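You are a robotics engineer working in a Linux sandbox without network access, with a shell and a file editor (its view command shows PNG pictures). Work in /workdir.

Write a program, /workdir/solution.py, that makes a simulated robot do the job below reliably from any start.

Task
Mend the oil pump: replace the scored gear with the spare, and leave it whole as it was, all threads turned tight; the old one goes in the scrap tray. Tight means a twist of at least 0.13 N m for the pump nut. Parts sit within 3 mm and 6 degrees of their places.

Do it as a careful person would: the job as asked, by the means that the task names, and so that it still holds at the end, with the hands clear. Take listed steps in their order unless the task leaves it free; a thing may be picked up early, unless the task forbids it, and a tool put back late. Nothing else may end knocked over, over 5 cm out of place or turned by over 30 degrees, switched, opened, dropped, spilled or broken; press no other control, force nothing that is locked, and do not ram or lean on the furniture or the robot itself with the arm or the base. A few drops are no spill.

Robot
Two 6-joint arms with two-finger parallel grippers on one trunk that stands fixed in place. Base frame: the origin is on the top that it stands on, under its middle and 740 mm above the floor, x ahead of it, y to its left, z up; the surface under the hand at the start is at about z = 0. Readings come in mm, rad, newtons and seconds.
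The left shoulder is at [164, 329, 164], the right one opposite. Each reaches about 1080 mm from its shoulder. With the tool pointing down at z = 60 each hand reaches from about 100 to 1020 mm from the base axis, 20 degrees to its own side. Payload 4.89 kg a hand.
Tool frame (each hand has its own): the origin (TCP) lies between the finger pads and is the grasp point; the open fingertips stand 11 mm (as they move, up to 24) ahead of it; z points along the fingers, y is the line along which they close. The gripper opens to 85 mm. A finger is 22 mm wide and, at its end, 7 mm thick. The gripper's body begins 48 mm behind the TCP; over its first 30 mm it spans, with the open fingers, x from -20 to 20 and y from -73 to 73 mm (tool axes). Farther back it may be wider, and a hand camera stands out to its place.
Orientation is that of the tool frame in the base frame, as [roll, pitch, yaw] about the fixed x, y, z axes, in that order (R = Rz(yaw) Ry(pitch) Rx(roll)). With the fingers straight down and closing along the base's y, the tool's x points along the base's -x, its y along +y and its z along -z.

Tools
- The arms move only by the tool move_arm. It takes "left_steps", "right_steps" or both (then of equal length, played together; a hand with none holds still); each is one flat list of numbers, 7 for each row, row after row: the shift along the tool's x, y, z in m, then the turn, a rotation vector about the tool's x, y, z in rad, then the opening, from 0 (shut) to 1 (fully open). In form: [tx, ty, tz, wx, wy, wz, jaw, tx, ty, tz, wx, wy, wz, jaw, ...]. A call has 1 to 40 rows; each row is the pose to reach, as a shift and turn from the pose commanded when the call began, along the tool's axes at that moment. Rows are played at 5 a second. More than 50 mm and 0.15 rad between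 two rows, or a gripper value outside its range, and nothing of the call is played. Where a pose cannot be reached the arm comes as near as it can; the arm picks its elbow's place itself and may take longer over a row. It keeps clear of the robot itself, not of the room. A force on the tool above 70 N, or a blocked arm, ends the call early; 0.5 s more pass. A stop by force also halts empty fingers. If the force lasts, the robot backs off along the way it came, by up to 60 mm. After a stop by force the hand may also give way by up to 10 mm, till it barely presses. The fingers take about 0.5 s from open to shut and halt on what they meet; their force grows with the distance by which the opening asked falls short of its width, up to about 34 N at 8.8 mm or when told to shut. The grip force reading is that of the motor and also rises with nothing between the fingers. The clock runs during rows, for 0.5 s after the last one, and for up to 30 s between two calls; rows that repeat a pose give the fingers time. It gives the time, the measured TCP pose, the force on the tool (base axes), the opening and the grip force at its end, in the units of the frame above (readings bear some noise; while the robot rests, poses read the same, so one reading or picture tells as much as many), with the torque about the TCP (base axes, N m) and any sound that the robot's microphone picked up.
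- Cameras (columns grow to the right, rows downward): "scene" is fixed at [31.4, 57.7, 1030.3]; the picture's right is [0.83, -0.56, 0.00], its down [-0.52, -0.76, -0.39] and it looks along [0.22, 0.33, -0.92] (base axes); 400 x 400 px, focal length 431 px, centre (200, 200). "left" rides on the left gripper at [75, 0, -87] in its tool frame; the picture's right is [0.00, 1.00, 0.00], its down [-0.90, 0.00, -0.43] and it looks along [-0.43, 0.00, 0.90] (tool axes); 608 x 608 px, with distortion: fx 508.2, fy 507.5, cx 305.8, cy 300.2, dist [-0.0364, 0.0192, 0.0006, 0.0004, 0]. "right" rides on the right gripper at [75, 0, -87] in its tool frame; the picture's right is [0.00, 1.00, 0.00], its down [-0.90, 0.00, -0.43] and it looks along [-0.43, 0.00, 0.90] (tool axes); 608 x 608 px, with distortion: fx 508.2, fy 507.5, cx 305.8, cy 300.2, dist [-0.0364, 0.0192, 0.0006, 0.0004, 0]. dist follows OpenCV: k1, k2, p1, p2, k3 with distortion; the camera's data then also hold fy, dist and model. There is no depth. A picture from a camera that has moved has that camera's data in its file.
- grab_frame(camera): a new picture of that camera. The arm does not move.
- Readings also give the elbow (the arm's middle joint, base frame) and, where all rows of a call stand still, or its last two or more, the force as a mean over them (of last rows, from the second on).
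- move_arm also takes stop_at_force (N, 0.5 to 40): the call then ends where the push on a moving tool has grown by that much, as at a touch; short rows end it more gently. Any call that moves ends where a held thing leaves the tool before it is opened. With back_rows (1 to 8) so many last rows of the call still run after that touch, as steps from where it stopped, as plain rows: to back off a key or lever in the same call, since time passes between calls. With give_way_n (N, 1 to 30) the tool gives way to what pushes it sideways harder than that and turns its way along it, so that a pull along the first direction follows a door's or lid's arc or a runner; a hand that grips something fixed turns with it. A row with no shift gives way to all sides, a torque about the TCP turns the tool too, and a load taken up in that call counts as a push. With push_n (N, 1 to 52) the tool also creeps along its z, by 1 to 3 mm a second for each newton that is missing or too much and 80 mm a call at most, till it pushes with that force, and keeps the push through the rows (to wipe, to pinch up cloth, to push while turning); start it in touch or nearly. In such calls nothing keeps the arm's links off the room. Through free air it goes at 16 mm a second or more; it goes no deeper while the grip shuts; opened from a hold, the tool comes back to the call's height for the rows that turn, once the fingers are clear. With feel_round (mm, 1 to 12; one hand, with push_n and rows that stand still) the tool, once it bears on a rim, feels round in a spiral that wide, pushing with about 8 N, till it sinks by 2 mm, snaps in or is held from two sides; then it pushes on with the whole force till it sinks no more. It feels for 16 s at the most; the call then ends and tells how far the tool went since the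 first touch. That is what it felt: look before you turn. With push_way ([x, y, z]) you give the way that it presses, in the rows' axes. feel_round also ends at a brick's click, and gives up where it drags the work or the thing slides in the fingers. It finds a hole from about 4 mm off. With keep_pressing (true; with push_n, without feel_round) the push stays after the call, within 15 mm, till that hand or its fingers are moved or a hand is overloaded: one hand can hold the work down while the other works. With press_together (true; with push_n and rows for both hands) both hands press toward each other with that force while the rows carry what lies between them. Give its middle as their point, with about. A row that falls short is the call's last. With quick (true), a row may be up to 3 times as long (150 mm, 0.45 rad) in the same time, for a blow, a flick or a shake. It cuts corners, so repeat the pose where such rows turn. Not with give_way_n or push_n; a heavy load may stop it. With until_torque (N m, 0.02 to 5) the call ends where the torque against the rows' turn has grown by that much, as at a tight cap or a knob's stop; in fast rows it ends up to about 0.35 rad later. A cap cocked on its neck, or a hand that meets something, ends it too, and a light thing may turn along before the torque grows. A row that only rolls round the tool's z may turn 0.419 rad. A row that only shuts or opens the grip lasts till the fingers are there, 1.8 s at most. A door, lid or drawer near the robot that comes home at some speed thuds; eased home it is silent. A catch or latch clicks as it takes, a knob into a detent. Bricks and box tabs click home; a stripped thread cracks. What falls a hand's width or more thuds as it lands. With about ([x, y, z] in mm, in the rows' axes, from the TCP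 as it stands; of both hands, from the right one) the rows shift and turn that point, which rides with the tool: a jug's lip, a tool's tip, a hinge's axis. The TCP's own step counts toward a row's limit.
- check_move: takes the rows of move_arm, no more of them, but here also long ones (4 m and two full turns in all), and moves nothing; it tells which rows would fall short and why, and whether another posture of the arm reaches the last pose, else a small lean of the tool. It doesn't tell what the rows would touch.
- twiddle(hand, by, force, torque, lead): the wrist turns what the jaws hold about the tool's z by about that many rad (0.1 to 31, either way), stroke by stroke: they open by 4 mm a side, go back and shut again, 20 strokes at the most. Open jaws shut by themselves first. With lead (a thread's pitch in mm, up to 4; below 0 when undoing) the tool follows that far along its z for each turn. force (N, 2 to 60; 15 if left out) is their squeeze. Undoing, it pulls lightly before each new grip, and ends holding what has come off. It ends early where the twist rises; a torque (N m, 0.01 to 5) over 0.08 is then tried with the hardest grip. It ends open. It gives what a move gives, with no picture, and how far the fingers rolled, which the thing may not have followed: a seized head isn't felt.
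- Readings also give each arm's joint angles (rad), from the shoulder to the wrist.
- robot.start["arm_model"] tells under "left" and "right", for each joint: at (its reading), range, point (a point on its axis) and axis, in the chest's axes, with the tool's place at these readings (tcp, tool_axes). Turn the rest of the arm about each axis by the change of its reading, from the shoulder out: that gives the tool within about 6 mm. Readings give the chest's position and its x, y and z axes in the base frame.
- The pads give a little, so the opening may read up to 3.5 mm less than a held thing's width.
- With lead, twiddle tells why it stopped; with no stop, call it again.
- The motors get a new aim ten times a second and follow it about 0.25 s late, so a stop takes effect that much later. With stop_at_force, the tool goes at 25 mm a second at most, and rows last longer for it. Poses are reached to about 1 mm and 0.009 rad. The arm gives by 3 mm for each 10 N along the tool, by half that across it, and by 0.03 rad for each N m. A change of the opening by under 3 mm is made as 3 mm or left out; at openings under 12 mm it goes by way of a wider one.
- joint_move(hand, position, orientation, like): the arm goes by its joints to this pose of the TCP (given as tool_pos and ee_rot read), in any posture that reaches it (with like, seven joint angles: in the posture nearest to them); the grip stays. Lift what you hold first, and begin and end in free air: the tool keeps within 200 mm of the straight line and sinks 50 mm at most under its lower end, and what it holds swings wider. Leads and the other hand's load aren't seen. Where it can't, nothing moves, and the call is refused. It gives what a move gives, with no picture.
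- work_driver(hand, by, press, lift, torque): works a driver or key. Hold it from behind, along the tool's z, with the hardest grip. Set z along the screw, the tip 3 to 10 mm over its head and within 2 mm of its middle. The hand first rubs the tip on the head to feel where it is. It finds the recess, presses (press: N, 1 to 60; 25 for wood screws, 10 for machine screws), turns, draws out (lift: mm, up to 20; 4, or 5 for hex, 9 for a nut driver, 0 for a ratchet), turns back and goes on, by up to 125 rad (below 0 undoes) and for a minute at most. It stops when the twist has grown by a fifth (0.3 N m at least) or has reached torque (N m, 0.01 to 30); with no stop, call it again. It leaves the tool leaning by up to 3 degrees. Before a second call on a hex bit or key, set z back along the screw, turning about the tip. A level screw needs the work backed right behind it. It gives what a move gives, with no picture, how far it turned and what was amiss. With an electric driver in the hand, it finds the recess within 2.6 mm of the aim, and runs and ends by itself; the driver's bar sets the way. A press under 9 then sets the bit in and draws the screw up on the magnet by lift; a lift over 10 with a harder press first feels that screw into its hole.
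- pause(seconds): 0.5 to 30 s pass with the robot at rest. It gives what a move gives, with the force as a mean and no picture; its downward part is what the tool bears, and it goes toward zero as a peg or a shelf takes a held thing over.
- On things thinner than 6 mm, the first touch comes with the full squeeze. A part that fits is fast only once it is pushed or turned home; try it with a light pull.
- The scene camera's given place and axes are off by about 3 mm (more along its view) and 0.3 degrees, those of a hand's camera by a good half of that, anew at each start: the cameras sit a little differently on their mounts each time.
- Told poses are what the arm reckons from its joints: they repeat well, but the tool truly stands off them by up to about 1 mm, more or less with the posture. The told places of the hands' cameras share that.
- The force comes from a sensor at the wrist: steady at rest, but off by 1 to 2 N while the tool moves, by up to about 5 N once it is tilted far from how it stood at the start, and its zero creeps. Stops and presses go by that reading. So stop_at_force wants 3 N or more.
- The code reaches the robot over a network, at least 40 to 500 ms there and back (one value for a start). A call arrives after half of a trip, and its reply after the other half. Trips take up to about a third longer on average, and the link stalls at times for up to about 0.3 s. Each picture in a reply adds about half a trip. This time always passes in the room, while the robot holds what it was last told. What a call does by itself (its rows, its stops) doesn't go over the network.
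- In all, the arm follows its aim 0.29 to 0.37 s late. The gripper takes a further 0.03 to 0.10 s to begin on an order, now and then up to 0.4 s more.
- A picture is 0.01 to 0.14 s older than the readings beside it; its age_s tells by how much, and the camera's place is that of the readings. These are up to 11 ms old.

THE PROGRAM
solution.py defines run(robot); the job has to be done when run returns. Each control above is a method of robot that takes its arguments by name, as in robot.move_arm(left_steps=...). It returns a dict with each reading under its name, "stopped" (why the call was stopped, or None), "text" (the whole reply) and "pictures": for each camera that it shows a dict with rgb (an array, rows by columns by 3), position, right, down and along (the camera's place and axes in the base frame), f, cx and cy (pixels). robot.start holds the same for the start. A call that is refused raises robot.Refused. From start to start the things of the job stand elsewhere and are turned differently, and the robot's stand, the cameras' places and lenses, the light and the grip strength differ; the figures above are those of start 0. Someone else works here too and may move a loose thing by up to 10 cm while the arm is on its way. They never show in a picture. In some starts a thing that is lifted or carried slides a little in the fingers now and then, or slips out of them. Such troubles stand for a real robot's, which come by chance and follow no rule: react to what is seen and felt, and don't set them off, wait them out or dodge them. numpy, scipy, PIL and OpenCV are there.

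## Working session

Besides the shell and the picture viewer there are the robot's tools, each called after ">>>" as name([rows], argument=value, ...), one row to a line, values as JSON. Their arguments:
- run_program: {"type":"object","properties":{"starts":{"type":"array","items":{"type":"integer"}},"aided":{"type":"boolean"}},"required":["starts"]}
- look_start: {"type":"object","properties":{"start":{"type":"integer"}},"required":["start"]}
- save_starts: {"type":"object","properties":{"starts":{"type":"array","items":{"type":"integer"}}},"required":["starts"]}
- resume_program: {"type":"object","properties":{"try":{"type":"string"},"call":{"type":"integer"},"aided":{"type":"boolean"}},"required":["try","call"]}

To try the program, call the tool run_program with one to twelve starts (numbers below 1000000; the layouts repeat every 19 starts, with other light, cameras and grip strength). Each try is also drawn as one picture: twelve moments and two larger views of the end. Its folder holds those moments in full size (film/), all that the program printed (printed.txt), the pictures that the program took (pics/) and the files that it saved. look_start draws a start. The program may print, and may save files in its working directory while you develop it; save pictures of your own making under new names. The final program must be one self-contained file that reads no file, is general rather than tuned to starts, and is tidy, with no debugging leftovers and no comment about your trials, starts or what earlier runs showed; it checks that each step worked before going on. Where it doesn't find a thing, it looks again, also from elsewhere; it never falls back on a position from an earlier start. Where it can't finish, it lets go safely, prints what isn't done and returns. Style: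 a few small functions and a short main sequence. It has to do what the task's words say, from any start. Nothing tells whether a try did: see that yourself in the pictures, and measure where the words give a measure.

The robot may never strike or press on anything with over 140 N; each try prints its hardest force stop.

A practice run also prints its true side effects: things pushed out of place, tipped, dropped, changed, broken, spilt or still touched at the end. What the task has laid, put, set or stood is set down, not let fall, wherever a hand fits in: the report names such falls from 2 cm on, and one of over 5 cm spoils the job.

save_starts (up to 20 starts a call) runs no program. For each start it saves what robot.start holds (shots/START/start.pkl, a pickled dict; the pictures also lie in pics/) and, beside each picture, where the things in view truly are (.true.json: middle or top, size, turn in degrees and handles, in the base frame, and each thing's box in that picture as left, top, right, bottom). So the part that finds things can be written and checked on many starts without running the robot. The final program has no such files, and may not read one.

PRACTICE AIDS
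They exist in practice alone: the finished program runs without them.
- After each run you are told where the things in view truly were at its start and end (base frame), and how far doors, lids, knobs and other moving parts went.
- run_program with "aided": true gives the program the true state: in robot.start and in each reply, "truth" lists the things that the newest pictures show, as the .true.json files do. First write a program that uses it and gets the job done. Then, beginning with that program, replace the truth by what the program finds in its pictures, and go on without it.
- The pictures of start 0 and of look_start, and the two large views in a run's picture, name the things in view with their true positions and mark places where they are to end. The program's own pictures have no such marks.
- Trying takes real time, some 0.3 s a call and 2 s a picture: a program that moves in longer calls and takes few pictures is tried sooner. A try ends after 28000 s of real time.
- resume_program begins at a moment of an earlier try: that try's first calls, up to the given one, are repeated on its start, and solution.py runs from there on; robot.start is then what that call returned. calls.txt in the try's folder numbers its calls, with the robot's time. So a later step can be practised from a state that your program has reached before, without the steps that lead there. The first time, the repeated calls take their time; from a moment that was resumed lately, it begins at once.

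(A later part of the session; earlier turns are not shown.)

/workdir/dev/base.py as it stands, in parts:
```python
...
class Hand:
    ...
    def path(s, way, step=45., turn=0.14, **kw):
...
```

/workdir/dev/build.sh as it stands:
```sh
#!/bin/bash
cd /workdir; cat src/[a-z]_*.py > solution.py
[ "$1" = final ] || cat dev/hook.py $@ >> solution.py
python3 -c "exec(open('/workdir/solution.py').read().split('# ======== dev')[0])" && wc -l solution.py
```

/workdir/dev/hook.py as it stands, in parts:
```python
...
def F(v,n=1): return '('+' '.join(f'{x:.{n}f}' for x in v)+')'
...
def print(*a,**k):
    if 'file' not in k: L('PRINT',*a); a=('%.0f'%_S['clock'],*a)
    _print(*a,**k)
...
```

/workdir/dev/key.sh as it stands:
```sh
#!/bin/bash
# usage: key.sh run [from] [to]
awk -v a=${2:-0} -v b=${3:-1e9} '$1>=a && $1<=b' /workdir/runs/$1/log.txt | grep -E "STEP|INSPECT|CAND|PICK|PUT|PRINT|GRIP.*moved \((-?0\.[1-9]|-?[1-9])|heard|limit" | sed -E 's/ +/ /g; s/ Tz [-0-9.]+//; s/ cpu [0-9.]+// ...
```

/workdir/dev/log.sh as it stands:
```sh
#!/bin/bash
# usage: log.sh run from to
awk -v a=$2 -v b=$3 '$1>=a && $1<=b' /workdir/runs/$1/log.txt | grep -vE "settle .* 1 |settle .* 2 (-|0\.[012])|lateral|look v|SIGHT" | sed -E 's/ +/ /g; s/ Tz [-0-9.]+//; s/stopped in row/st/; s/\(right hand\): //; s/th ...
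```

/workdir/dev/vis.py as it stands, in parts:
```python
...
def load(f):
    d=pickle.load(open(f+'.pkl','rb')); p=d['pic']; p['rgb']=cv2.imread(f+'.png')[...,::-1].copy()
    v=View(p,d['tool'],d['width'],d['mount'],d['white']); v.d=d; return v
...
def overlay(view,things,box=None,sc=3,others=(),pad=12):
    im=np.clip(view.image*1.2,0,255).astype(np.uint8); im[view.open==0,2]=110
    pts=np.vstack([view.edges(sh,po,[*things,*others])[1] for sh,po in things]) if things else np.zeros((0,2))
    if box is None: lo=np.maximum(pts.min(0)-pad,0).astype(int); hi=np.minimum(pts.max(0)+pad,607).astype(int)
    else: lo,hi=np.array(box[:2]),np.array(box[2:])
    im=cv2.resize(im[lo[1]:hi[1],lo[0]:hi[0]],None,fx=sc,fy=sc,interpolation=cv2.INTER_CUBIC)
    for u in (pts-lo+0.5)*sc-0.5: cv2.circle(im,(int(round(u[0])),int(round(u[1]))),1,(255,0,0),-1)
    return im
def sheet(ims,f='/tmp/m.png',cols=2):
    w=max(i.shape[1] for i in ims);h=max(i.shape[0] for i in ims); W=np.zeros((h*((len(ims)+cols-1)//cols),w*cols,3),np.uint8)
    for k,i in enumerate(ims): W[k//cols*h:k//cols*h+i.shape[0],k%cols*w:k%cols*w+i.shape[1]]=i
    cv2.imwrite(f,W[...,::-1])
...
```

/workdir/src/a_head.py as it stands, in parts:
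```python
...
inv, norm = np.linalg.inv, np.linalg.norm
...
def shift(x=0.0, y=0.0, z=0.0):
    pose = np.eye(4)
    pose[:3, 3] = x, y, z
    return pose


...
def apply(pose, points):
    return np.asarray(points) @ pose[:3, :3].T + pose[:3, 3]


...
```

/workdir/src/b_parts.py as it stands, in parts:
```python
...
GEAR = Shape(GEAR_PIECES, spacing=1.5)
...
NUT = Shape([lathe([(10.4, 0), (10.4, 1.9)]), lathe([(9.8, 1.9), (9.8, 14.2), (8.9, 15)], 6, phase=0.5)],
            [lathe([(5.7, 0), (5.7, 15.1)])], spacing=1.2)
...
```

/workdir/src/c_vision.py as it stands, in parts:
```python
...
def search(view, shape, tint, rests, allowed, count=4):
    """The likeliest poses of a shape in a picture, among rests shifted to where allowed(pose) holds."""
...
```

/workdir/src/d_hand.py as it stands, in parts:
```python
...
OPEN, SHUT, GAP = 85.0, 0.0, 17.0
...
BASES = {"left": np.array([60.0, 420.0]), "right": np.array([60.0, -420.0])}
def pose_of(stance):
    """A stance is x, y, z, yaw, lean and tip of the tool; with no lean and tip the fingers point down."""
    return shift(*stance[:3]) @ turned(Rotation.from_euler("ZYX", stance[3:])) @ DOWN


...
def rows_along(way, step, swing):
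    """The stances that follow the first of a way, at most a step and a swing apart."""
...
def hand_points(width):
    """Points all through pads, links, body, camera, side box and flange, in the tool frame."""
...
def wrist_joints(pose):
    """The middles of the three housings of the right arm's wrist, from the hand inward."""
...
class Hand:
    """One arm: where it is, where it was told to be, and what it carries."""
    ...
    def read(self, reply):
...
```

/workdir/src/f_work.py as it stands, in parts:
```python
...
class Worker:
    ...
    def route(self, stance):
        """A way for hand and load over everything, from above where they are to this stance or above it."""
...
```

View /workdir/runs/034_start15/film.png

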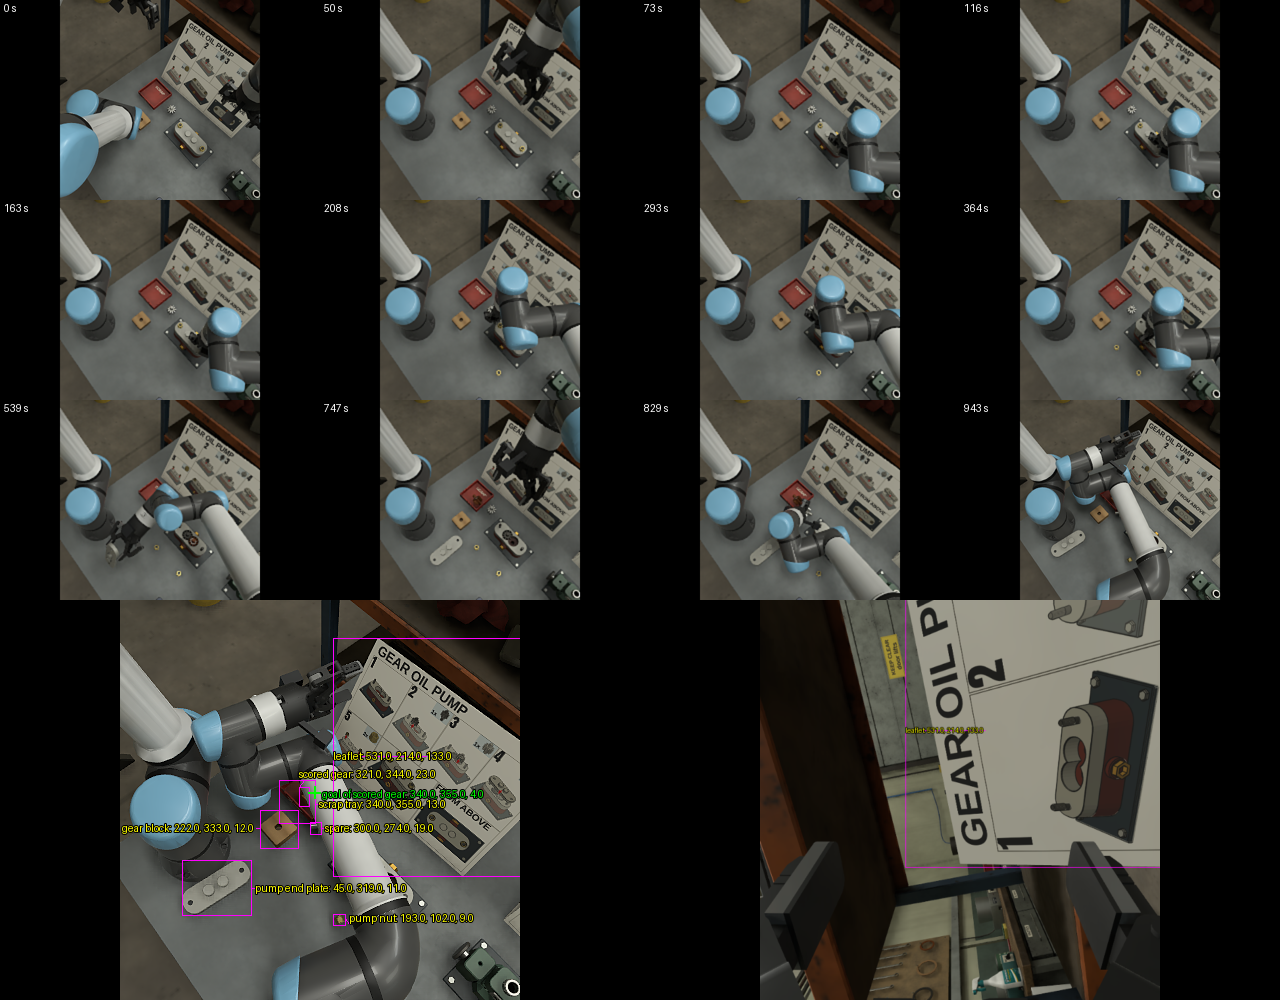

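```bash
cd /workdir; python3 - <<'E'
import pickle
s=pickle.load(open('shots/0/start.pkl','rb')) if __import__('os').path.exists('shots/0/start.pkl') else pickle.load(open(sorted(__import__('glob').glob('shots/*/start.pkl'))[0],'rb'))
m=s['arm_model']['right']; print(m if not isinstance(m,dict) else '\n'.join(f'{k}: {v}' for k,v in m.items()))
E
python3 dev/resume.py 034_start15 415 6 6; python3 - <<'E'
s=open('/workdir/dev/eR.py').read().split("    a,c=b.nuts")[0]
s+='''    h=w.hand; r=robot.r
    print('joints',r.start['right_joint angles'],F(h.stance,2))
    b.spare.pose=shift(210,221.7,0)
    st=np.array([210.68,221.74,120,1.03,0,0]); h.jaw=OPEN
    aside=np.r_[25*pose_of(st)[:3,1],0,0,0]
    way=w.route(st-aside); print('way',[F(x,2) for x in way])
    rows=rows_along([h.aim,*way,way[-1]],42,0.14); v=h.rows(rows)
    print(len(rows),np.round(np.reshape(v['right_steps'],(-1,7))[[0,1,2,-1]],3).tolist())
    print('check',r.check_move(**v)['text'][:600])
    for n in (1,2,5,10): print('check',n,r.check_move(**h.rows(rows[:n]))['text'][:300])
    for k,s in enumerate(rows[:12]):
        q=r.move_arm(**h.rows([s])); h.read(q); h.aim=s; print(k,F(h.stance,2),q['right_joint angles'],(q['stopped'] or '')[:80])
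        if q['stopped']: break
'''
open('/workdir/dev/eR.py','w').write(s)
E
dev/build.sh dev/eR.py
```

```text
at: [0.75433, 0.18588, 0.0, 1.27741, 1.46451, 1.56957, 0.75433]
range: [[-2.96706, 2.96706], [-1.65806, 1.95477], [0.0, 0.0], [0.03491, 2.86234], [-1.15192, 4.76475], [-2.96706, 2.96706], [-3.05433, 3.05433]]
point: [[60.0, -420.0, 0.0], [-34.5, -319.4, 0.0], [-34.5, -319.4, 0.0], [112.5, -361.1, 417.7], [396.5, -94.2, 459.8], [309.5, -1.6, 459.8], [382.4, 67.0, 359.9]]
axis: [[0.0, 0.0, 1.0], [-0.6848, 0.7287, 0.0], [0.0, 0.0, 0.0], [-0.6848, 0.7287, 0.0], [0.6848, -0.7287, 0.0], [-0.7287, -0.6848, -0.0012], [0.0, 0.0018, -1.0]]
slides: [False, False, False, False, False, False, False]
tcp: [382.4, 67.3, 217.8]
tool_axes: [[-1.0, 0.0001, 0.0], [0.0001, 1.0, 0.0018], [0.0, 0.0018, -1.0]]
1482 solution.pyTraceback (most recent call last):
  File "/workdir/dev/resume.py", line 7, in <module>
    d=pickle.load(open(f'/workdir/runs/{run}/{m.group(2)}.pkl','rb'))
                                              ^^^^^^^
AttributeError: 'NoneType' object has no attribute 'group'
```

>>> resume_program(try="034_start15", call=415, aided=true)

```text
start 15: the program ran to its end; ended at 920 s after 6 calls; force stops 1, the hardest at 510 N; side effects: pressed on the robot itself with the arm or base; pressed on pumps with the arm or base; picture: runs/035_start15/film.png
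truly, at the start (base frame, mm): spare middle [337.0, 253.0, 29.0], turned 134.0 degrees; pump end plate middle [300.0, 105.0, 81.0], turned -90.0 degrees; pump nut middle [300.0, 165.0, 90.0], turned -90.0 degrees; pump nut middle [300.0, 45.0, 90.0], turned -90.0 degrees; scrap tray top [340.0, 365.0, 4.0], turned -90.0 degrees; leaflet middle [531.0, 214.0, 133.0], turned -86.0 degrees; scrap tray middle [340.0, 365.0, 13.0], turned -90.0 degrees; gear block middle [210.0, 305.0, 12.0], turned -90.0 degrees
truly, at the end (base frame, mm): drive gear middle [300.0, 122.0, 52.0], turned -90.0 degrees; spare middle [266.0, 256.0, 19.0], turned 134.0 degrees; pump end plate middle [131.0, 288.0, 11.0], turned 6.0 degrees; scored gear middle [323.0, 328.0, 26.0], turned -54.0 degrees; scrap tray top [340.0, 353.0, 4.0], turned -87.0 degrees; gear block middle [223.0, 344.0, 12.0], turned -73.0 degrees; scrap tray middle [340.0, 353.0, 13.0], turned -87.0 degrees; leaflet middle [531.0, 214.0, 133.0], turned -86.0 degrees
0 joints [1.485, 0.677, 0.0, 1.7, 2.506, 2.665, -1.719] (196.50 222.00 115.30 3.13 1.10 0.01)
0 way ['(196.50 222.00 115.30 3.13 1.10 0.01)', '(232.11 208.87 120.00 1.03 0.00 0.00)']
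0 25 [[0.0, 0.0, 0.0, -0.0, -0.0, 0.0, 1.0], [0.001, 0.001, 0.001, -0.08, -0.048, 0.043, 1.0], [0.002, 0.001, 0.003, -0.158, -0.096, 0.09, 1.0], [0.02, 0.013, 0.03, -1.128, -0.654, 1.848, 1.0]]
0 check every row is in reach
0 check 1 every row is in reach
0 check 2 every row is in reach
0 check 5 every row is in reach
0 check 10 every row is in reach
0 0 (217.50 247.70 54.30 1.94 1.09 -1.14) [1.491, 0.991, 0.0, 1.58, 2.908, 2.937, -1.471] stopped in row 1 (right hand): the force on the tool passed its limit at 510 N (
```

```bash
cd /workdir; grep -E "^ *0\.0|^ *[0-9.]+ #" runs/035_start15/log.txt | tail -3 | cut -c1-400; cat > dev/eR.py <<'E'

def _run(robot):
    h=Hand(robot,'right'); r=robot.r; h.jaw=h.width
    def do(tag,s,jaw):
        h.jaw=jaw; q=r.move_arm(**h.rows([s])); h.read(q); h.aim=s
        print(tag,F(h.stance,2),q['right_joint angles'],q['right_gripper_width'],q['right_force'],[l[:230] for l in q['text'].split('\n') if not l.startswith(('clock','left_','right_','chest'))])
        return q['stopped']
    a=h.aim.copy()
    for tag,s,jaw in [('same',a,31),('same',a,31),('up',a+5*Z,31),('jaw45',a+5*Z,45),('jaw60',a+5*Z,60),('jaw85',a+5*Z,85)]:
        if do(tag,s,jaw): break
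E
dev/build.sh dev/eR.py
```

```text
   0.0 #0 PRINT check 5 every row is in reach
   0.0 #0 PRINT check 10 every row is in reach
   0.0 #0 PRINT 0 (217.50 247.70 54.30 1.94 1.09 -1.14) [1.491, 0.991, 0.0, 1.58, 2.908, 2.937, -1.471] stopped in row 1 (right hand): the force on the tool passed its limit at 510 N (
1472 solution.py
```

>>> resume_program(try="034_start15", call=415, aided=true)

```text
start 15: the program ran to its end; ended at 924 s after 6 calls; force stops 1, the hardest at 481 N; side effects: pressed on the robot itself with the arm or base; pressed on pumps with the arm or base; picture: runs/036_start15/film.png
truly, at the start (base frame, mm): spare middle [337.0, 253.0, 29.0], turned 134.0 degrees; pump end plate middle [300.0, 105.0, 81.0], turned -90.0 degrees; pump nut middle [300.0, 165.0, 90.0], turned -90.0 degrees; pump nut middle [300.0, 45.0, 90.0], turned -90.0 degrees; scrap tray top [340.0, 365.0, 4.0], turned -90.0 degrees; leaflet middle [531.0, 214.0, 133.0], turned -86.0 degrees; scrap tray middle [340.0, 365.0, 13.0], turned -90.0 degrees; gear block middle [210.0, 305.0, 12.0], turned -90.0 degrees
truly, at the end (base frame, mm): drive gear middle [300.0, 122.0, 52.0], turned -90.0 degrees; spare middle [277.0, 234.0, 22.0], turned 106.0 degrees; pump end plate middle [143.0, 340.0, 11.0], turned 38.0 degrees; scored gear middle [323.0, 328.0, 26.0], turned -54.0 degrees; scrap tray top [340.0, 353.0, 4.0], turned -87.0 degrees; gear block middle [214.0, 304.0, 12.0], turned -95.0 degrees; scrap tray middle [340.0, 353.0, 13.0], turned -87.0 degrees; leaflet middle [531.0, 214.0, 133.0], turned -86.0 degrees
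0 same (196.50 222.00 115.40 3.13 1.10 0.00) [1.485, 0.677, 0.0, 1.698, 2.505, 2.665, -1.719] 31.2 [5.8, 2.2, 1.5] ["right joints allow a turn about the tool's z of: [4.712, -1.222]"]
0 same (196.40 222.00 115.40 3.13 1.10 0.00) [1.485, 0.677, 0.0, 1.698, 2.505, 2.665, -1.719] 31.2 [5.9, 2.4, 2.0] ["right joints allow a turn about the tool's z of: [4.712, -1.222]"]
0 up (196.40 222.00 120.40 3.13 1.10 0.01) [1.485, 0.668, 0.0, 1.698, 2.496, 2.665, -1.719] 31.2 [6.3, 2.4, 1.4] ["right joints allow a turn about the tool's z of: [4.712, -1.222]"]
0 jaw45 (196.40 222.00 120.50 3.13 1.10 0.00) [1.485, 0.668, 0.0, 1.696, 2.496, 2.665, -1.719] 45.2 [6.3, 2.3, 1.5] ["right joints allow a turn about the tool's z of: [2.443, 0.0]"]
0 jaw60 (196.40 222.00 120.50 3.13 1.10 0.00) [1.485, 0.668, 0.0, 1.696, 2.496, 2.665, -1.719] 60.5 [6.1, 2.3, 1.4] ["right joints allow a turn about the tool's z of: [2.269, 0.0]"]
0 jaw85 (232.40 288.00 105.40 1.78 1.11 -1.33) [1.478, 1.072, 0.0, 1.377, 3.142, 3.004, -1.824] 19.1 [67.6, 68.3, -30.3] ["right joints allow a turn about the tool's z of: [2.269, -1.571]", 'the right forearm leant on something, up to 617 N', 'hardest press of base, trunk or arm so far: 316 N', 'stops so far: 1, the hardest at 481 N', 'stopped in row 1 (right hand): the force on the tool passed its limit at 481 N (the readings are from after the stop); the commanded pose is now the measured one']
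```

```bash
cd /workdir; cat > /tmp/a.py <<'E'
exec(open('/workdir/dev/vis.py').read())
import re
def fold(p):
    o,i,t=wrist_joints(p); return p[:3,2]@(t-i)/127
def clear(p,w): return norm(apply(p,hand_points(w))-wrist_joints(p)[2],axis=1).min()
p=pose_of(np.array([196.4,222,120.5,3.13,1.1,0])); print('fold',fold(p),[round(clear(p,w)) for w in (14,31,45,60,85)],np.round(wrist_joints(p)))
out=[]
for f in glob.glob('/workdir/runs/0[23]*/log.txt'):
    for l in open(f):
        m=re.search(r'choose \d+ \(([-\d. ]+)\) w ([\d.]+)',l)
        if m:
            p=pose_of(np.array(m.group(1).split(),float)); 
            if abs(fold(p))>0.5: out.append((round(fold(p),2),round(clear(p,85)),f.split('/')[-2],l.split()[0]))
out.sort(reverse=True); print(len(out)); print([tuple(map(str,o)) for o in out[:14]]); print(np.histogram([o[0] for o in out],bins=[-1,-.8,-.7,-.5,.5,.6,.7,.8,1])[0]); print(sorted(o[1] for o in out if o[0]<0.7)[:10])
E
OMP_NUM_THREADS=1 python3 /tmp/a.py; dev/key.sh 034_start3 745 860 | cut -c1-150; dev/log.sh 034_start3 781 800 130
```

```text
fold 0.8888774918838409 [63, 63, 63, 63, 63] [[-19. 225. 230.]
 [-28. 126. 216.]
 [ 99. 115. 216.]]
85
[('0.89', '63', '034_start15', '896.6'), ('0.83', '34', '023_start7', '752.9'), ('0.81', '67', '022_start13', '392.1'), ('0.78', '68', '034_start7', '403.4'), ('0.78', '68', '023_start18', '358.4'), ('0.77', '83', '032_start5', '904.9'), ('0.77', '72', '023_start3', '621.5'), ('0.77', '71', '022_start13', '864.7'), ('0.77', '71', '022_start13', '230.4'), ('0.76', '76', '032_start22', '936.8'), ('0.75', '73', '034_start7', '444.4'), ('0.73', '76', '022_start13', '162.3'), ('0.73', '51', '029_start32', '547.0'), ('0.72', '72', '022_start13', '324.4')]
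[ 5 13 18  0 15 18 13  3]
[58, 60, 61, 63, 63, 66, 66, 68, 68, 70]
 748.1 #423 PICK first nut (247.3 114.3 0.0|179.1 0.0) T pump nut (246 114 8) yaw 179.0 tilt 0 d=(1.3 0.3 -0.5) w 16.8
 755.5 #427 PRINT INJECTED drop of first nut at (350.7 114.8 115.0|179.9 0.2)
 755.5 #427 PRINT Trouble: the first nut slipped out of the fingers
 760.8 #433 INSPECT first nut False (247.3 114.3 0.0|179.1 0.0) T pump nut (163 191 9) yaw 14.0 tilt 99 d=(84.3 -76.7 -1.5)
 771.2 #443 CAND first nut (233.1 -14.1 0.0|0.0 0.0) (165.2 190.7 15.1|168.0 180.0) (249.8 -224.7 0.0|12.0 0.0)
 781.5 #448 INSPECT first nut True (233.9 -13.1 0.0|12.0 0.0) T pump nut (233 -14 8) yaw -109.0 tilt 0 d=(0.9 0.9 -0.5)
 785.5 #451 PRINT Trouble: the first nut is no longer where it was
 791.3 #457 INSPECT first nut True (234.2 -13.0 0.0|12.0 0.0) T pump nut (233 -14 8) yaw -109.0 tilt 0 d=(1.2 1.0 -0.5)
 798.8 #460 PRINT Trouble: the first nut is no longer where it was
 807.3 #466 INSPECT first nut True (234.1 -12.9 0.0|11.3 0.0) T pump nut (233 -14 8) yaw -109.0 tilt 0 d=(1.1 1.1 -0.5)
 811.8 #469 PRINT Trouble: the first nut is no longer where it was
 818.1 #475 INSPECT first nut True (234.3 -13.3 0.0|12.7 0.0) T pump nut (233 -14 8) yaw -109.0 tilt 0 d=(1.3 0.7 -0.5)
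 822.7 #478 PRINT Trouble: the first nut is no longer where it was
 829.9 #484 INSPECT first nut True (233.8 -12.7 0.0|11.0 0.0) T pump nut (233 -14 8) yaw -109.0 tilt 0 d=(0.8 1.3 -0.5)
 835.8 #487 PRINT Trouble: the first nut is no longer where it was
 843.4 #493 INSPECT first nut True (233.8 -13.2 0.0|10.7 0.0) T pump nut (233 -14 8) yaw -109.0 tilt 0 d=(0.8 0.8 -0.5)
 856.4 #499 PICK first nut (233.7 -13.3 0.0|11.6 0.0) T pump nut (233 -14 8) yaw -109.0 tilt 0 d=(0.7 0.7 -0.5) w 16.8
 781.5 #447 move 4 (221.1 7.7 120.2) y0.51 w 85.3 F (0.6 -0.3 -1.1) 
 781.5 #448 settle first nut 2 1.01 (233.9 -13.1 -0.5|12.0 1.6)
 781.5 #448 INSPECT first nut True (233.9 -13.1 0.0|12.0 0.0) T pump nut (233 -14 8) yaw -109.0 tilt 0 d=(0.9 0.9 -0.5) cpu 0.6
 781.5 #449 choose 936 (229.39 -17.06 27.90 0.73 -0.00 0.00) w 19 cost 1.1 cpu 0.3
 785.5 #450 move 4 (229.3 -17.4 82.9) y0.73 w 36.8 F (0.3 -0.2 -0.6) 
 785.5 #451 PRINT Trouble: the first nut is no longer where it was
 787.1 #452 move 3 (228.8 -16.7 170.3) y0.73 w 36.8 F (0.2 1.1 -0.7) 
 787.1 #453 choose 33 (233.85 -13.05 120.00 1.03 -0.00 0.00) w 85.0 cost 0.0 cpu 0.1
 789.5 #454 move 5 (255.5 -25.7 120.2) y1.03 w 85.3 F (0.6 -0.2 0.4) 
 791.3 #456 move 4 (212.3 0.3 119.4) y1.03 w 85.3 F (1.1 0.0 -0.5) 
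 791.3 #457 settle first nut 2 1.03 (234.2 -13.0 -0.6|12.0 1.0)
 791.3 #457 INSPECT first nut True (234.2 -13.0 0.0|12.0 0.0) T pump nut (233 -14 8) yaw -109.0 tilt 0 d=(1.2 1.0 -0.5) cpu 0.6
 791.3 #458 choose 936 (229.78 -17.03 27.90 3.87 -0.00 0.00) w 19 cost 1.1 cpu 0.3
 798.8 #459 move 23 (229.9 -17.1 83.4) y3.87 w 36.3 F (0.4 0.1 -0.2) 
 798.8 #460 PRINT Trouble: the first nut is no longer where it was
```

```bash
cd /workdir; dev/key.sh 034_start11 520 1480 | cut -c1-140; dev/log.sh 034_start11 549 560 130; dev/log.sh 034_start11 1165 1180 260
```

```text
 520.6 #271 INSPECT scored gear True (333.6 301.6 4.0|-112.7 0.0) T scored gear (335 301 33) yaw -77.0 tilt 0 d=(-1.4 0.6 0.0)
 520.6 #271 STEP fit_spare
 538.2 #283 CAND spare gear (81.2 222.5 0.0|30.0 0.0) (258.9 -1.3 0.0|0.0 0.0) (273.3 338.4 0.0|18.0 0.0)
 549.2 #288 INSPECT spare gear True (80.3 223.1 0.0|33.7 0.0) T spare (82 223 29) yaw 34.0 tilt 0 d=(-1.7 0.1 0.0)
 559.2 #294 PRINT Trouble: the fingers missed the spare gear
 570.7 #302 INSPECT spare gear False (80.3 223.0 0.0|33.7 0.0) T spare (86 153 19) yaw 12.0 tilt 90 d=(-5.7 70.0 10.0)
 612.4 #312 CAND spare gear (91.0 125.9 18.7|-165.0 90.0) (331.0 58.7 87.7|-0.0 90.0) (266.0 41.5 87.7|-0.0 90.0)
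 650.2 #317 INSPECT spare gear True (91.1 125.1 17.8|-170.7 88.1) T spare (86 153 19) yaw 12.0 tilt 90 d=(-1.5 0.3 -0.2)
 665.3 #323 PICK spare gear (89.6 124.3 17.8|-171.7 88.1) T spare (86 153 19) yaw 12.0 tilt 90 d=(-2.5 -0.4 -0.2) w 38.8
 677.7 #328 PUT (5.2 185.9 0.7|-162.1 1.1) short 0.6
 688.4 #337 INSPECT spare gear True (6.0 186.0 0.0|9.6 0.0) T spare (7 186 29) yaw 117.0 tilt 0 d=(-1.0 0.0 0.0)
 700.4 #343 PICK spare gear (5.9 186.2 0.0|9.5 0.0) T spare (7 186 29) yaw 117.0 tilt 0 d=(-1.1 0.2 0.0) w 14.0
 707.5 #347 move 17 (145.7 115.6 166.7) y1.17 w 28.0 F (-1.0 0.4 0.2) heard: thud
 707.5 #347 PRINT INJECTED drop of spare gear at (145.6 116.0 99.1|21.9 0.3)
 707.5 #347 PRINT Trouble: the spare gear slipped out of the fingers
 717.8 #355 INSPECT spare gear False (5.9 186.2 0.0|9.5 0.0) T spare (125 186 22) yaw -135.0 tilt 124 d=(-119.1 0.2 7.0)
 752.6 #365 CAND spare gear (117.3 163.5 37.8|-135.3 123.8) (265.3 52.3 87.7|-0.0 90.0) (325.8 74.9 69.0|24.0 0.0)
 790.5 #370 INSPECT spare gear True (117.6 163.1 39.1|-134.8 124.5) T spare (125 186 22) yaw -135.0 tilt 124 d=(-1.1 0.2 0.7)
 803.7 #376 PICK spare gear (117.9 163.3 39.1|-134.5 124.5) T spare (125 186 22) yaw -135.0 tilt 124 d=(-0.9 0.3 0.7) w 39.2
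 812.6 #381 PUT (77.2 228.9 20.5|179.8 90.4) short 1.6
 821.0 #388 INSPECT spare gear True (76.7 229.3 18.8|4.3 88.2) T spare (78 258 19) yaw 178.0 tilt 90 d=(-0.6 0.3 0.7)
 838.1 #408 PICK spare gear (76.4 229.7 18.8|3.9 88.2) T spare (78 258 19) yaw 178.0 tilt 90 d=(-0.7 0.6 0.7) w 39.2
 845.5 #413 PUT (89.8 240.9 21.3|-6.0 91.4) short 1.9
 853.7 #420 INSPECT spare gear True (89.0 239.8 19.4|176.2 89.3) T spare (91 268 19) yaw 178.0 tilt 90 d=(-1.2 0.8 0.7)
 867.6 #430 PICK spare gear (88.9 240.0 19.4|176.0 89.3) T spare (91 268 19) yaw 178.0 tilt 90 d=(-1.1 1.0 0.7) w 39.2
 874.9 #435 PUT (88.9 241.1 19.4|176.0 89.3) short 0.9
 883.0 #442 INSPECT spare gear True (88.5 241.1 19.3|177.6 89.8) T spare (90 270 19) yaw 178.0 tilt 90 d=(-0.6 0.0 0.4)
 896.8 #452 PICK spare gear (88.6 241.1 19.3|177.6 89.8) T spare (90 270 19) yaw 178.0 tilt 90 d=(-0.6 0.0 0.4) w 39.2
 904.0 #457 PUT (89.2 241.4 19.2|177.6 89.8) short 0.4
 912.0 #464 INSPECT spare gear True (88.6 241.3 19.3|177.1 89.6) T spare (90 270 19) yaw 178.0 tilt 90 d=(-0.5 0.3 0.5)
 912.0 #464 PRINT Trouble: the spare gear does not stand up
 923.9 #472 INSPECT spare gear True (88.6 241.4 18.5|0.7 89.2) T spare (90 270 19) yaw 178.0 tilt 90 d=(-0.5 0.4 -0.1)
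 937.8 #482 PICK spare gear (88.8 241.9 18.5|0.7 89.2) T spare (90 270 19) yaw 178.0 tilt 90 d=(-0.3 0.9 -0.1) w 37.6
 945.6 #487 PUT (53.1 253.0 19.4|114.9 89.4) short 0.0
 953.8 #494 INSPECT spare gear True (52.9 252.7 19.4|85.4 87.8) T spare (55 281 20) yaw 178.0 tilt 90 d=(-1.5 0.6 0.5)
 966.9 #502 PICK spare gear (52.6 253.2 19.4|84.6 87.8) T spare (55 281 20) yaw 178.0 tilt 90 d=(-1.4 1.1 0.5) w 37.6
 974.2 #507 PUT (52.4 253.2 21.2|-90.6 90.4) short 1.1
 982.4 #514 INSPECT spare gear True (52.3 252.6 18.6|80.6 88.2) T spare (54 281 20) yaw 178.0 tilt 90 d=(-1.1 0.5 -0.4)
 995.9 #522 PICK spare gear (51.8 253.8 18.6|79.9 88.2) T spare (54 281 20) yaw 178.0 tilt 90 d=(-1.3 1.8 -0.4) w 37.6
1003.4 #527 PUT (52.2 253.2 20.6|-92.8 91.2) short 0.5
1011.8 #534 INSPECT spare gear True (52.0 251.2 19.0|87.4 87.5) T spare (54 280 20) yaw 178.0 tilt 90 d=(-1.4 0.2 0.3)
1026.5 #543 PICK spare gear (51.5 252.0 19.0|86.7 87.5) T spare (54 280 20) yaw 178.0 tilt 90 d=(-1.5 0.9 0.3) w 37.6
1033.9 #548 PUT (53.1 253.5 20.7|-69.4 90.4) short 0.8
1042.1 #555 INSPECT spare gear True (52.7 251.7 19.7|91.6 87.1) T spare (54 281 20) yaw 178.0 tilt 90 d=(-0.8 -0.4 1.2)
1042.1 #555 PRINT Trouble: the spare gear does not stand up
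1054.5 #563 INSPECT spare gear True (53.0 255.3 14.2|43.2 71.2) T spare (54 281 20) yaw 178.0 tilt 90 d=(-0.7 1.8 3.5)
1118.0 #615 INSPECT spare gear True (62.6 277.3 24.5|7.7 96.1) T spare (64 249 20) yaw 177.0 tilt 90 d=(-1.7 -0.5 1.4)
1130.2 #621 PICK spare gear (62.1 277.4 24.5|8.0 96.1) T spare (64 249 20) yaw 177.0 tilt 90 d=(-2.0 -0.4 1.4) w 58.4
1143.3 #626 PUT (66.3 216.4 22.9|-178.4 90.8) short 3.1
1152.9 #633 INSPECT spare gear True (65.2 276.3 19.2|-3.1 88.7) T spare (66 247 20) yaw -2.0 tilt 90 d=(-1.5 0.3 -0.1)
1168.8 #647 PICK spare gear (65.4 276.8 19.2|-3.3 88.7) T spare (66 247 20) yaw -2.0 tilt 90 d=(-1.4 0.8 -0.1) w 37.6
1176.3 #653 PRINT Trouble: the arm does not reach there
1192.2 #667 INSPECT spare gear False (65.4 276.8 19.2|-3.3 88.7) T spare (14 188 22) yaw -56.0 tilt 55 d=(50.6 59.8 -2.1)
1225.7 #677 CAND spare gear (265.7 41.0 87.7|-0.0 90.0) (253.7 -9.1 4.7|-47.4 51.6) (258.2 97.9 18.7|180.0 90.0)
1263.5 #682 INSPECT spare gear False None
1298.5 #687 INSPECT spare gear False None
1333.7 #692 INSPECT spare gear False None
1376.8 #702 CAND spare gear (-6.7 176.4 4.7|57.6 51.6) (299.1 139.8 73.7|-32.4 51.6) (174.8 139.7 4.7|-47.4 51.6)
1413.6 #707 INSPECT spare gear True (-6.2 175.3 4.2|62.9 53.0) T spare (14 188 22) yaw -56.0 tilt 55 d=(-0.9 0.1 -0.4)
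1427.8 #714 PICK spare gear (-7.0 174.9 4.2|62.2 53.0) T spare (14 188 22) yaw -56.0 tilt 55 d=(-1.6 -0.6 -0.4) w 39.2
1437.3 #719 PUT (89.1 172.7 -0.3|46.8 1.3) short -0.4
1444.7 #726 INSPECT spare gear True (87.6 172.6 0.0|47.0 0.0) T spare (89 172 29) yaw -61.0 tilt 0 d=(-1.4 0.6 0.0)
1455.1 #732 PICK spare gear (87.9 172.1 0.0|46.8 0.0) T spare (89 172 29) yaw -61.0 tilt 0 d=(-1.1 0.1 0.0) w 14.0
1473.1 #740 PUT (299.6 38.4 30.0|108.1 0.1) short 0.2
 549.2 #287 move 4 (68.6 244.3 119.5) y0.51 w 85.2 F (0.0 -0.5 0.1) 
 549.2 #288 settle spare gear 2 1.01 (80.3 223.1 0.1|33.7 0.2)
 549.2 #288 INSPECT spare gear True (80.3 223.1 0.0|33.7 0.0) T spare (82 223 29) yaw 34.0 tilt 0 d=(-1.7 0.1 0.0) cpu 0.6
 549.2 #289 choose 24 (80.30 223.13 68.00 0.59 -0.00 0.00) w 14 cost 0.0 cpu 0.1
 552.6 #290 move 3 (80.6 223.6 123.0) y0.58 w 31.6 F (-0.9 0.6 -0.2) 
 554.3 #292 move 1 (80.1 222.3 113.1) y0.58 w 31.6 F (-0.5 0.6 0.0) 
 557.7 #293 move 12 {'stop_at_force': 7} (80.7 222.9 68.0) y0.58 w 31.6 F (-0.4 0.3 0.8) 
 559.2 #294 move 2 (80.6 222.8 67.8) y0.59 w 0.0 F (-0.7 0.2 0.2) 
 559.2 #294 PRINT Trouble: the fingers missed the spare gear
1167.2 #646 move 12 {'stop_at_force': 7} (64.2 248.8 34.0) y1.52 w 56.4 F (-1.6 0.1 1.5) 
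1168.8 #647 move 2 (64.1 248.8 34.1) y1.52 w 37.6 F (-1.7 0.4 2.0) 
1168.8 #647 PICK spare gear (65.4 276.8 19.2|-3.3 88.7) T spare (66 247 20) yaw -2.0 tilt 90 d=(-1.4 0.8 -0.1) w 37.6
1168.8 #648 check right hand would fall short: row 4, 5, 6, 7 (row 4: the arm would meet the other arm; short by 5.0 mm and 0.175 rad; no clear posture reaches the last pose from here; it 
1168.8 #649 check right hand would fall short: row 4, 5, 6, 7, 8 (row 4: the arm would meet the other arm; short by 13.0 mm and 0.262 rad; no clear posture reaches the last pose from here)
1168.8 #650 check right hand would fall short: row 4, 5, 6, 7, 8 (row 4: the arm would meet the other arm; short by 28.0 mm and 0.367 rad; no clear posture reaches the last pose from here)
1168.8 #651 choose 132 (128.22 293.72 28.31 -0.02 1.10 0.00) w 37.6 cost 0.7 cpu 0.3
1172.9 #652 move 8 {'stop_at_force': 20} (64.2 248.8 69.4) y1.52 w 37.6 F (-1.7 0.0 -1.1) 
1176.3 #653 move 24 (95.9 270.9 93.3) y0.78 w 37.6 F (-0.8 -0.8 -2.1) right hand out of reach, approached as far as the arm can: row 12 (row 12: the arm would meet the other arm; short by 3.0 mm and 0.07 rad)
1176.3 #653 PRINT Trouble: the arm does not reach there
1176.3 #654 check right hand would fall short: row 2, 3, 4, 5 (row 2: the arm would meet the other arm; short by 7.0 mm and 0.279 rad; no clear posture reaches the last pose from here; it 
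1176.3 #655 check right hand would fall short: row 2, 3, 4, 5 (row 2: the arm would meet the other arm; short by 15.0 mm and 0.279 rad; no clear posture reaches the last pose from here)
1176.3 #656 check right hand would fall short: row 2, 3, 4, 5 (row 2: the arm would meet the other arm; short by 31.0 mm and 0.279 rad; no clear posture reaches the last pose from here)
1176.3 #657 check right hand would fall short: row 2, 3, 4, 5, 6 (row 2: the arm would meet the other arm; short by 30.0 mm and 0.384 rad; another posture of the arm reaches the last pose)
1179.3 #658 move 25 {'stop_at_force': 5} (96.1 270.9 89.2) y0.78 w 37.6 F (-1.2 -0.6 -1.7) right hand out of reach, approached as far as the arm can: row 3 (row 3: the arm would meet the other arm; short by 5.0 mm and 0.0 rad)
```

```bash
cd /workdir; cat > /tmp/a.py <<'E'
exec(open('/workdir/dev/vis.py').read())
import re
def fold(p):
    o,i,t=wrist_joints(p); return p[:3,2]@(t-i)/127
def forearm(p):
    t=wrist_joints(p)[2]; s=np.r_[BASES['right'],164]; d=t-s; D=norm(d); a=(425**2-392**2+D*D)/(2*D); h=np.sqrt(max(425**2-a*a,0)); u=d/D; n=np.array([0,0,1.])-u[2]*u; n/=norm(n)
    return np.linspace(t,s+a*u+h*n,40)
def fingers(w):
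    q=hand_points(w); return q[q[:,2]>-49]
def clear(p,w): return norm(apply(p,fingers(w))[:,None]-forearm(p),axis=2).min()
p=pose_of(np.array([196.4,222,120.5,3.13,1.1,0])); print([round(clear(p,w)) for w in (14,31,45,60,85)],np.round(forearm(p)[[0,-1]]))
out=[]
for f in glob.glob('/workdir/runs/0[23]*/log.txt'):
    for l in open(f):
        m=re.search(r'choose \d+ \(([-\d. ]+)\) w ([\d.]+)',l)
        if m:
            p=pose_of(np.array(m.group(1).split(),float)); 
            if abs(p[2,2])<0.95: out.append((round(clear(p,85)),round(fold(p),2),f.split('/')[-2],l.split()[0]))
out.sort(); print(len(out)); print([' '.join(map(str,o)) for o in out[:24]])
for f in (0.6,0.65,0.7,0.75):
    print(f,min(clear(pose_of(np.array([200,150,60,y,l,t])),85) for y in np.arange(-1.6,4.7,0.1) for l in (-1.1,-.95,-.8,.8,.95,1.1) for t in (0,) if fold(pose_of(np.array([200,150,60,y,l,t])))<f))
d='/workdir/runs/034_start3/'; ims=[]
def looks(d,a,b): return [re.search(r'look (v\d+)',l).group(1) for l in open(d+'log.txt') if 'look v' in l and a<=float(l.split()[0])<=b]
for t in (785.5,798.8,811.8):
    v=load(d+looks(d,t-.1,t+.1)[0]); ims.append(overlay(v,[(NUT,v.d['poses']['first nut'])],box=(0,0,608,608),sc=1))
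d='/workdir/runs/034_start11/'
for n in looks(d,549,571)[:4]:
    v=load(d+n); print(n,[(t['centre'],t['tilt']) for t in v.d['truth'] if t['name']=='spare'])
    if len(ims)<6: ims.append(overlay(v,[(GEAR,v.d['poses']['spare gear'])] if v.d['poses']['spare gear'] is not None else [],box=(0,0,608,608),sc=1))
sheet(ims,cols=3)
E
OMP_NUM_THREADS=1 python3 /tmp/a.py; grep -E "^ *(785.5|798.8|811.8) #.*settle" runs/034_start3/log.txt; grep -E "^ *552.[67] #.*settle" runs/034_start11/log.txt
```

```text
[91, 91, 91, 91, 91] [[  99.  115.  216.]
 [  79. -157.  497.]]
314
['91 0.89 034_start15 896.6', '111 0.77 032_start5 904.9', '119 0.78 034_start7 403.4', '119 0.81 022_start13 392.1', '124 0.78 023_start18 358.4', '130 0.77 022_start13 230.4', '130 0.77 022_start13 864.7', '131 0.63 022_start13 569.9', '131 0.72 022_start13 324.4', '133 0.83 023_start7 752.9', '138 0.75 034_start7 444.4', '140 0.73 022_start13 162.3', '142 0.77 023_start3 621.5', '144 0.55 022_start13 733.9', '145 0.61 022_start13 360.2', '147 0.76 032_start22 936.8', '148 0.67 022_start13 214.6', '149 0.66 023_start7 778.5', '151 0.49 022_start13 601.0', '151 0.73 029_start32 547.0', '152 0.71 022_start17 78.8', '153 0.47 022_start17 1620.9', '153 0.48 022_start13 713.0', '153 0.7 023_start6 266.9']
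0.6 139.38769325571923
0.65 129.01361509366825
0.7 121.89959621698277
0.75 115.37502937045252
v046 [([82.0, 223.0, 29.0], 0)]
v047 [([82.0, 223.0, 29.0], 0)]
v048 [([86.0, 153.0, 19.0], 90)]
v049 [([86.0, 153.0, 19.0], 90)]
 785.5 #451     settle first nut 1 0.00 (234.2 -13.1 0.0|11.6 0.0)
 798.8 #460     settle first nut 1 0.00 (233.8 -13.9 0.0|11.5 0.0)
 811.8 #469     settle first nut 1 0.00 (234.4 -13.2 0.0|11.5 0.0)
 552.6 #291     settle spare gear 1 1.11 (80.3 223.0 0.0|33.7 0.0)
```

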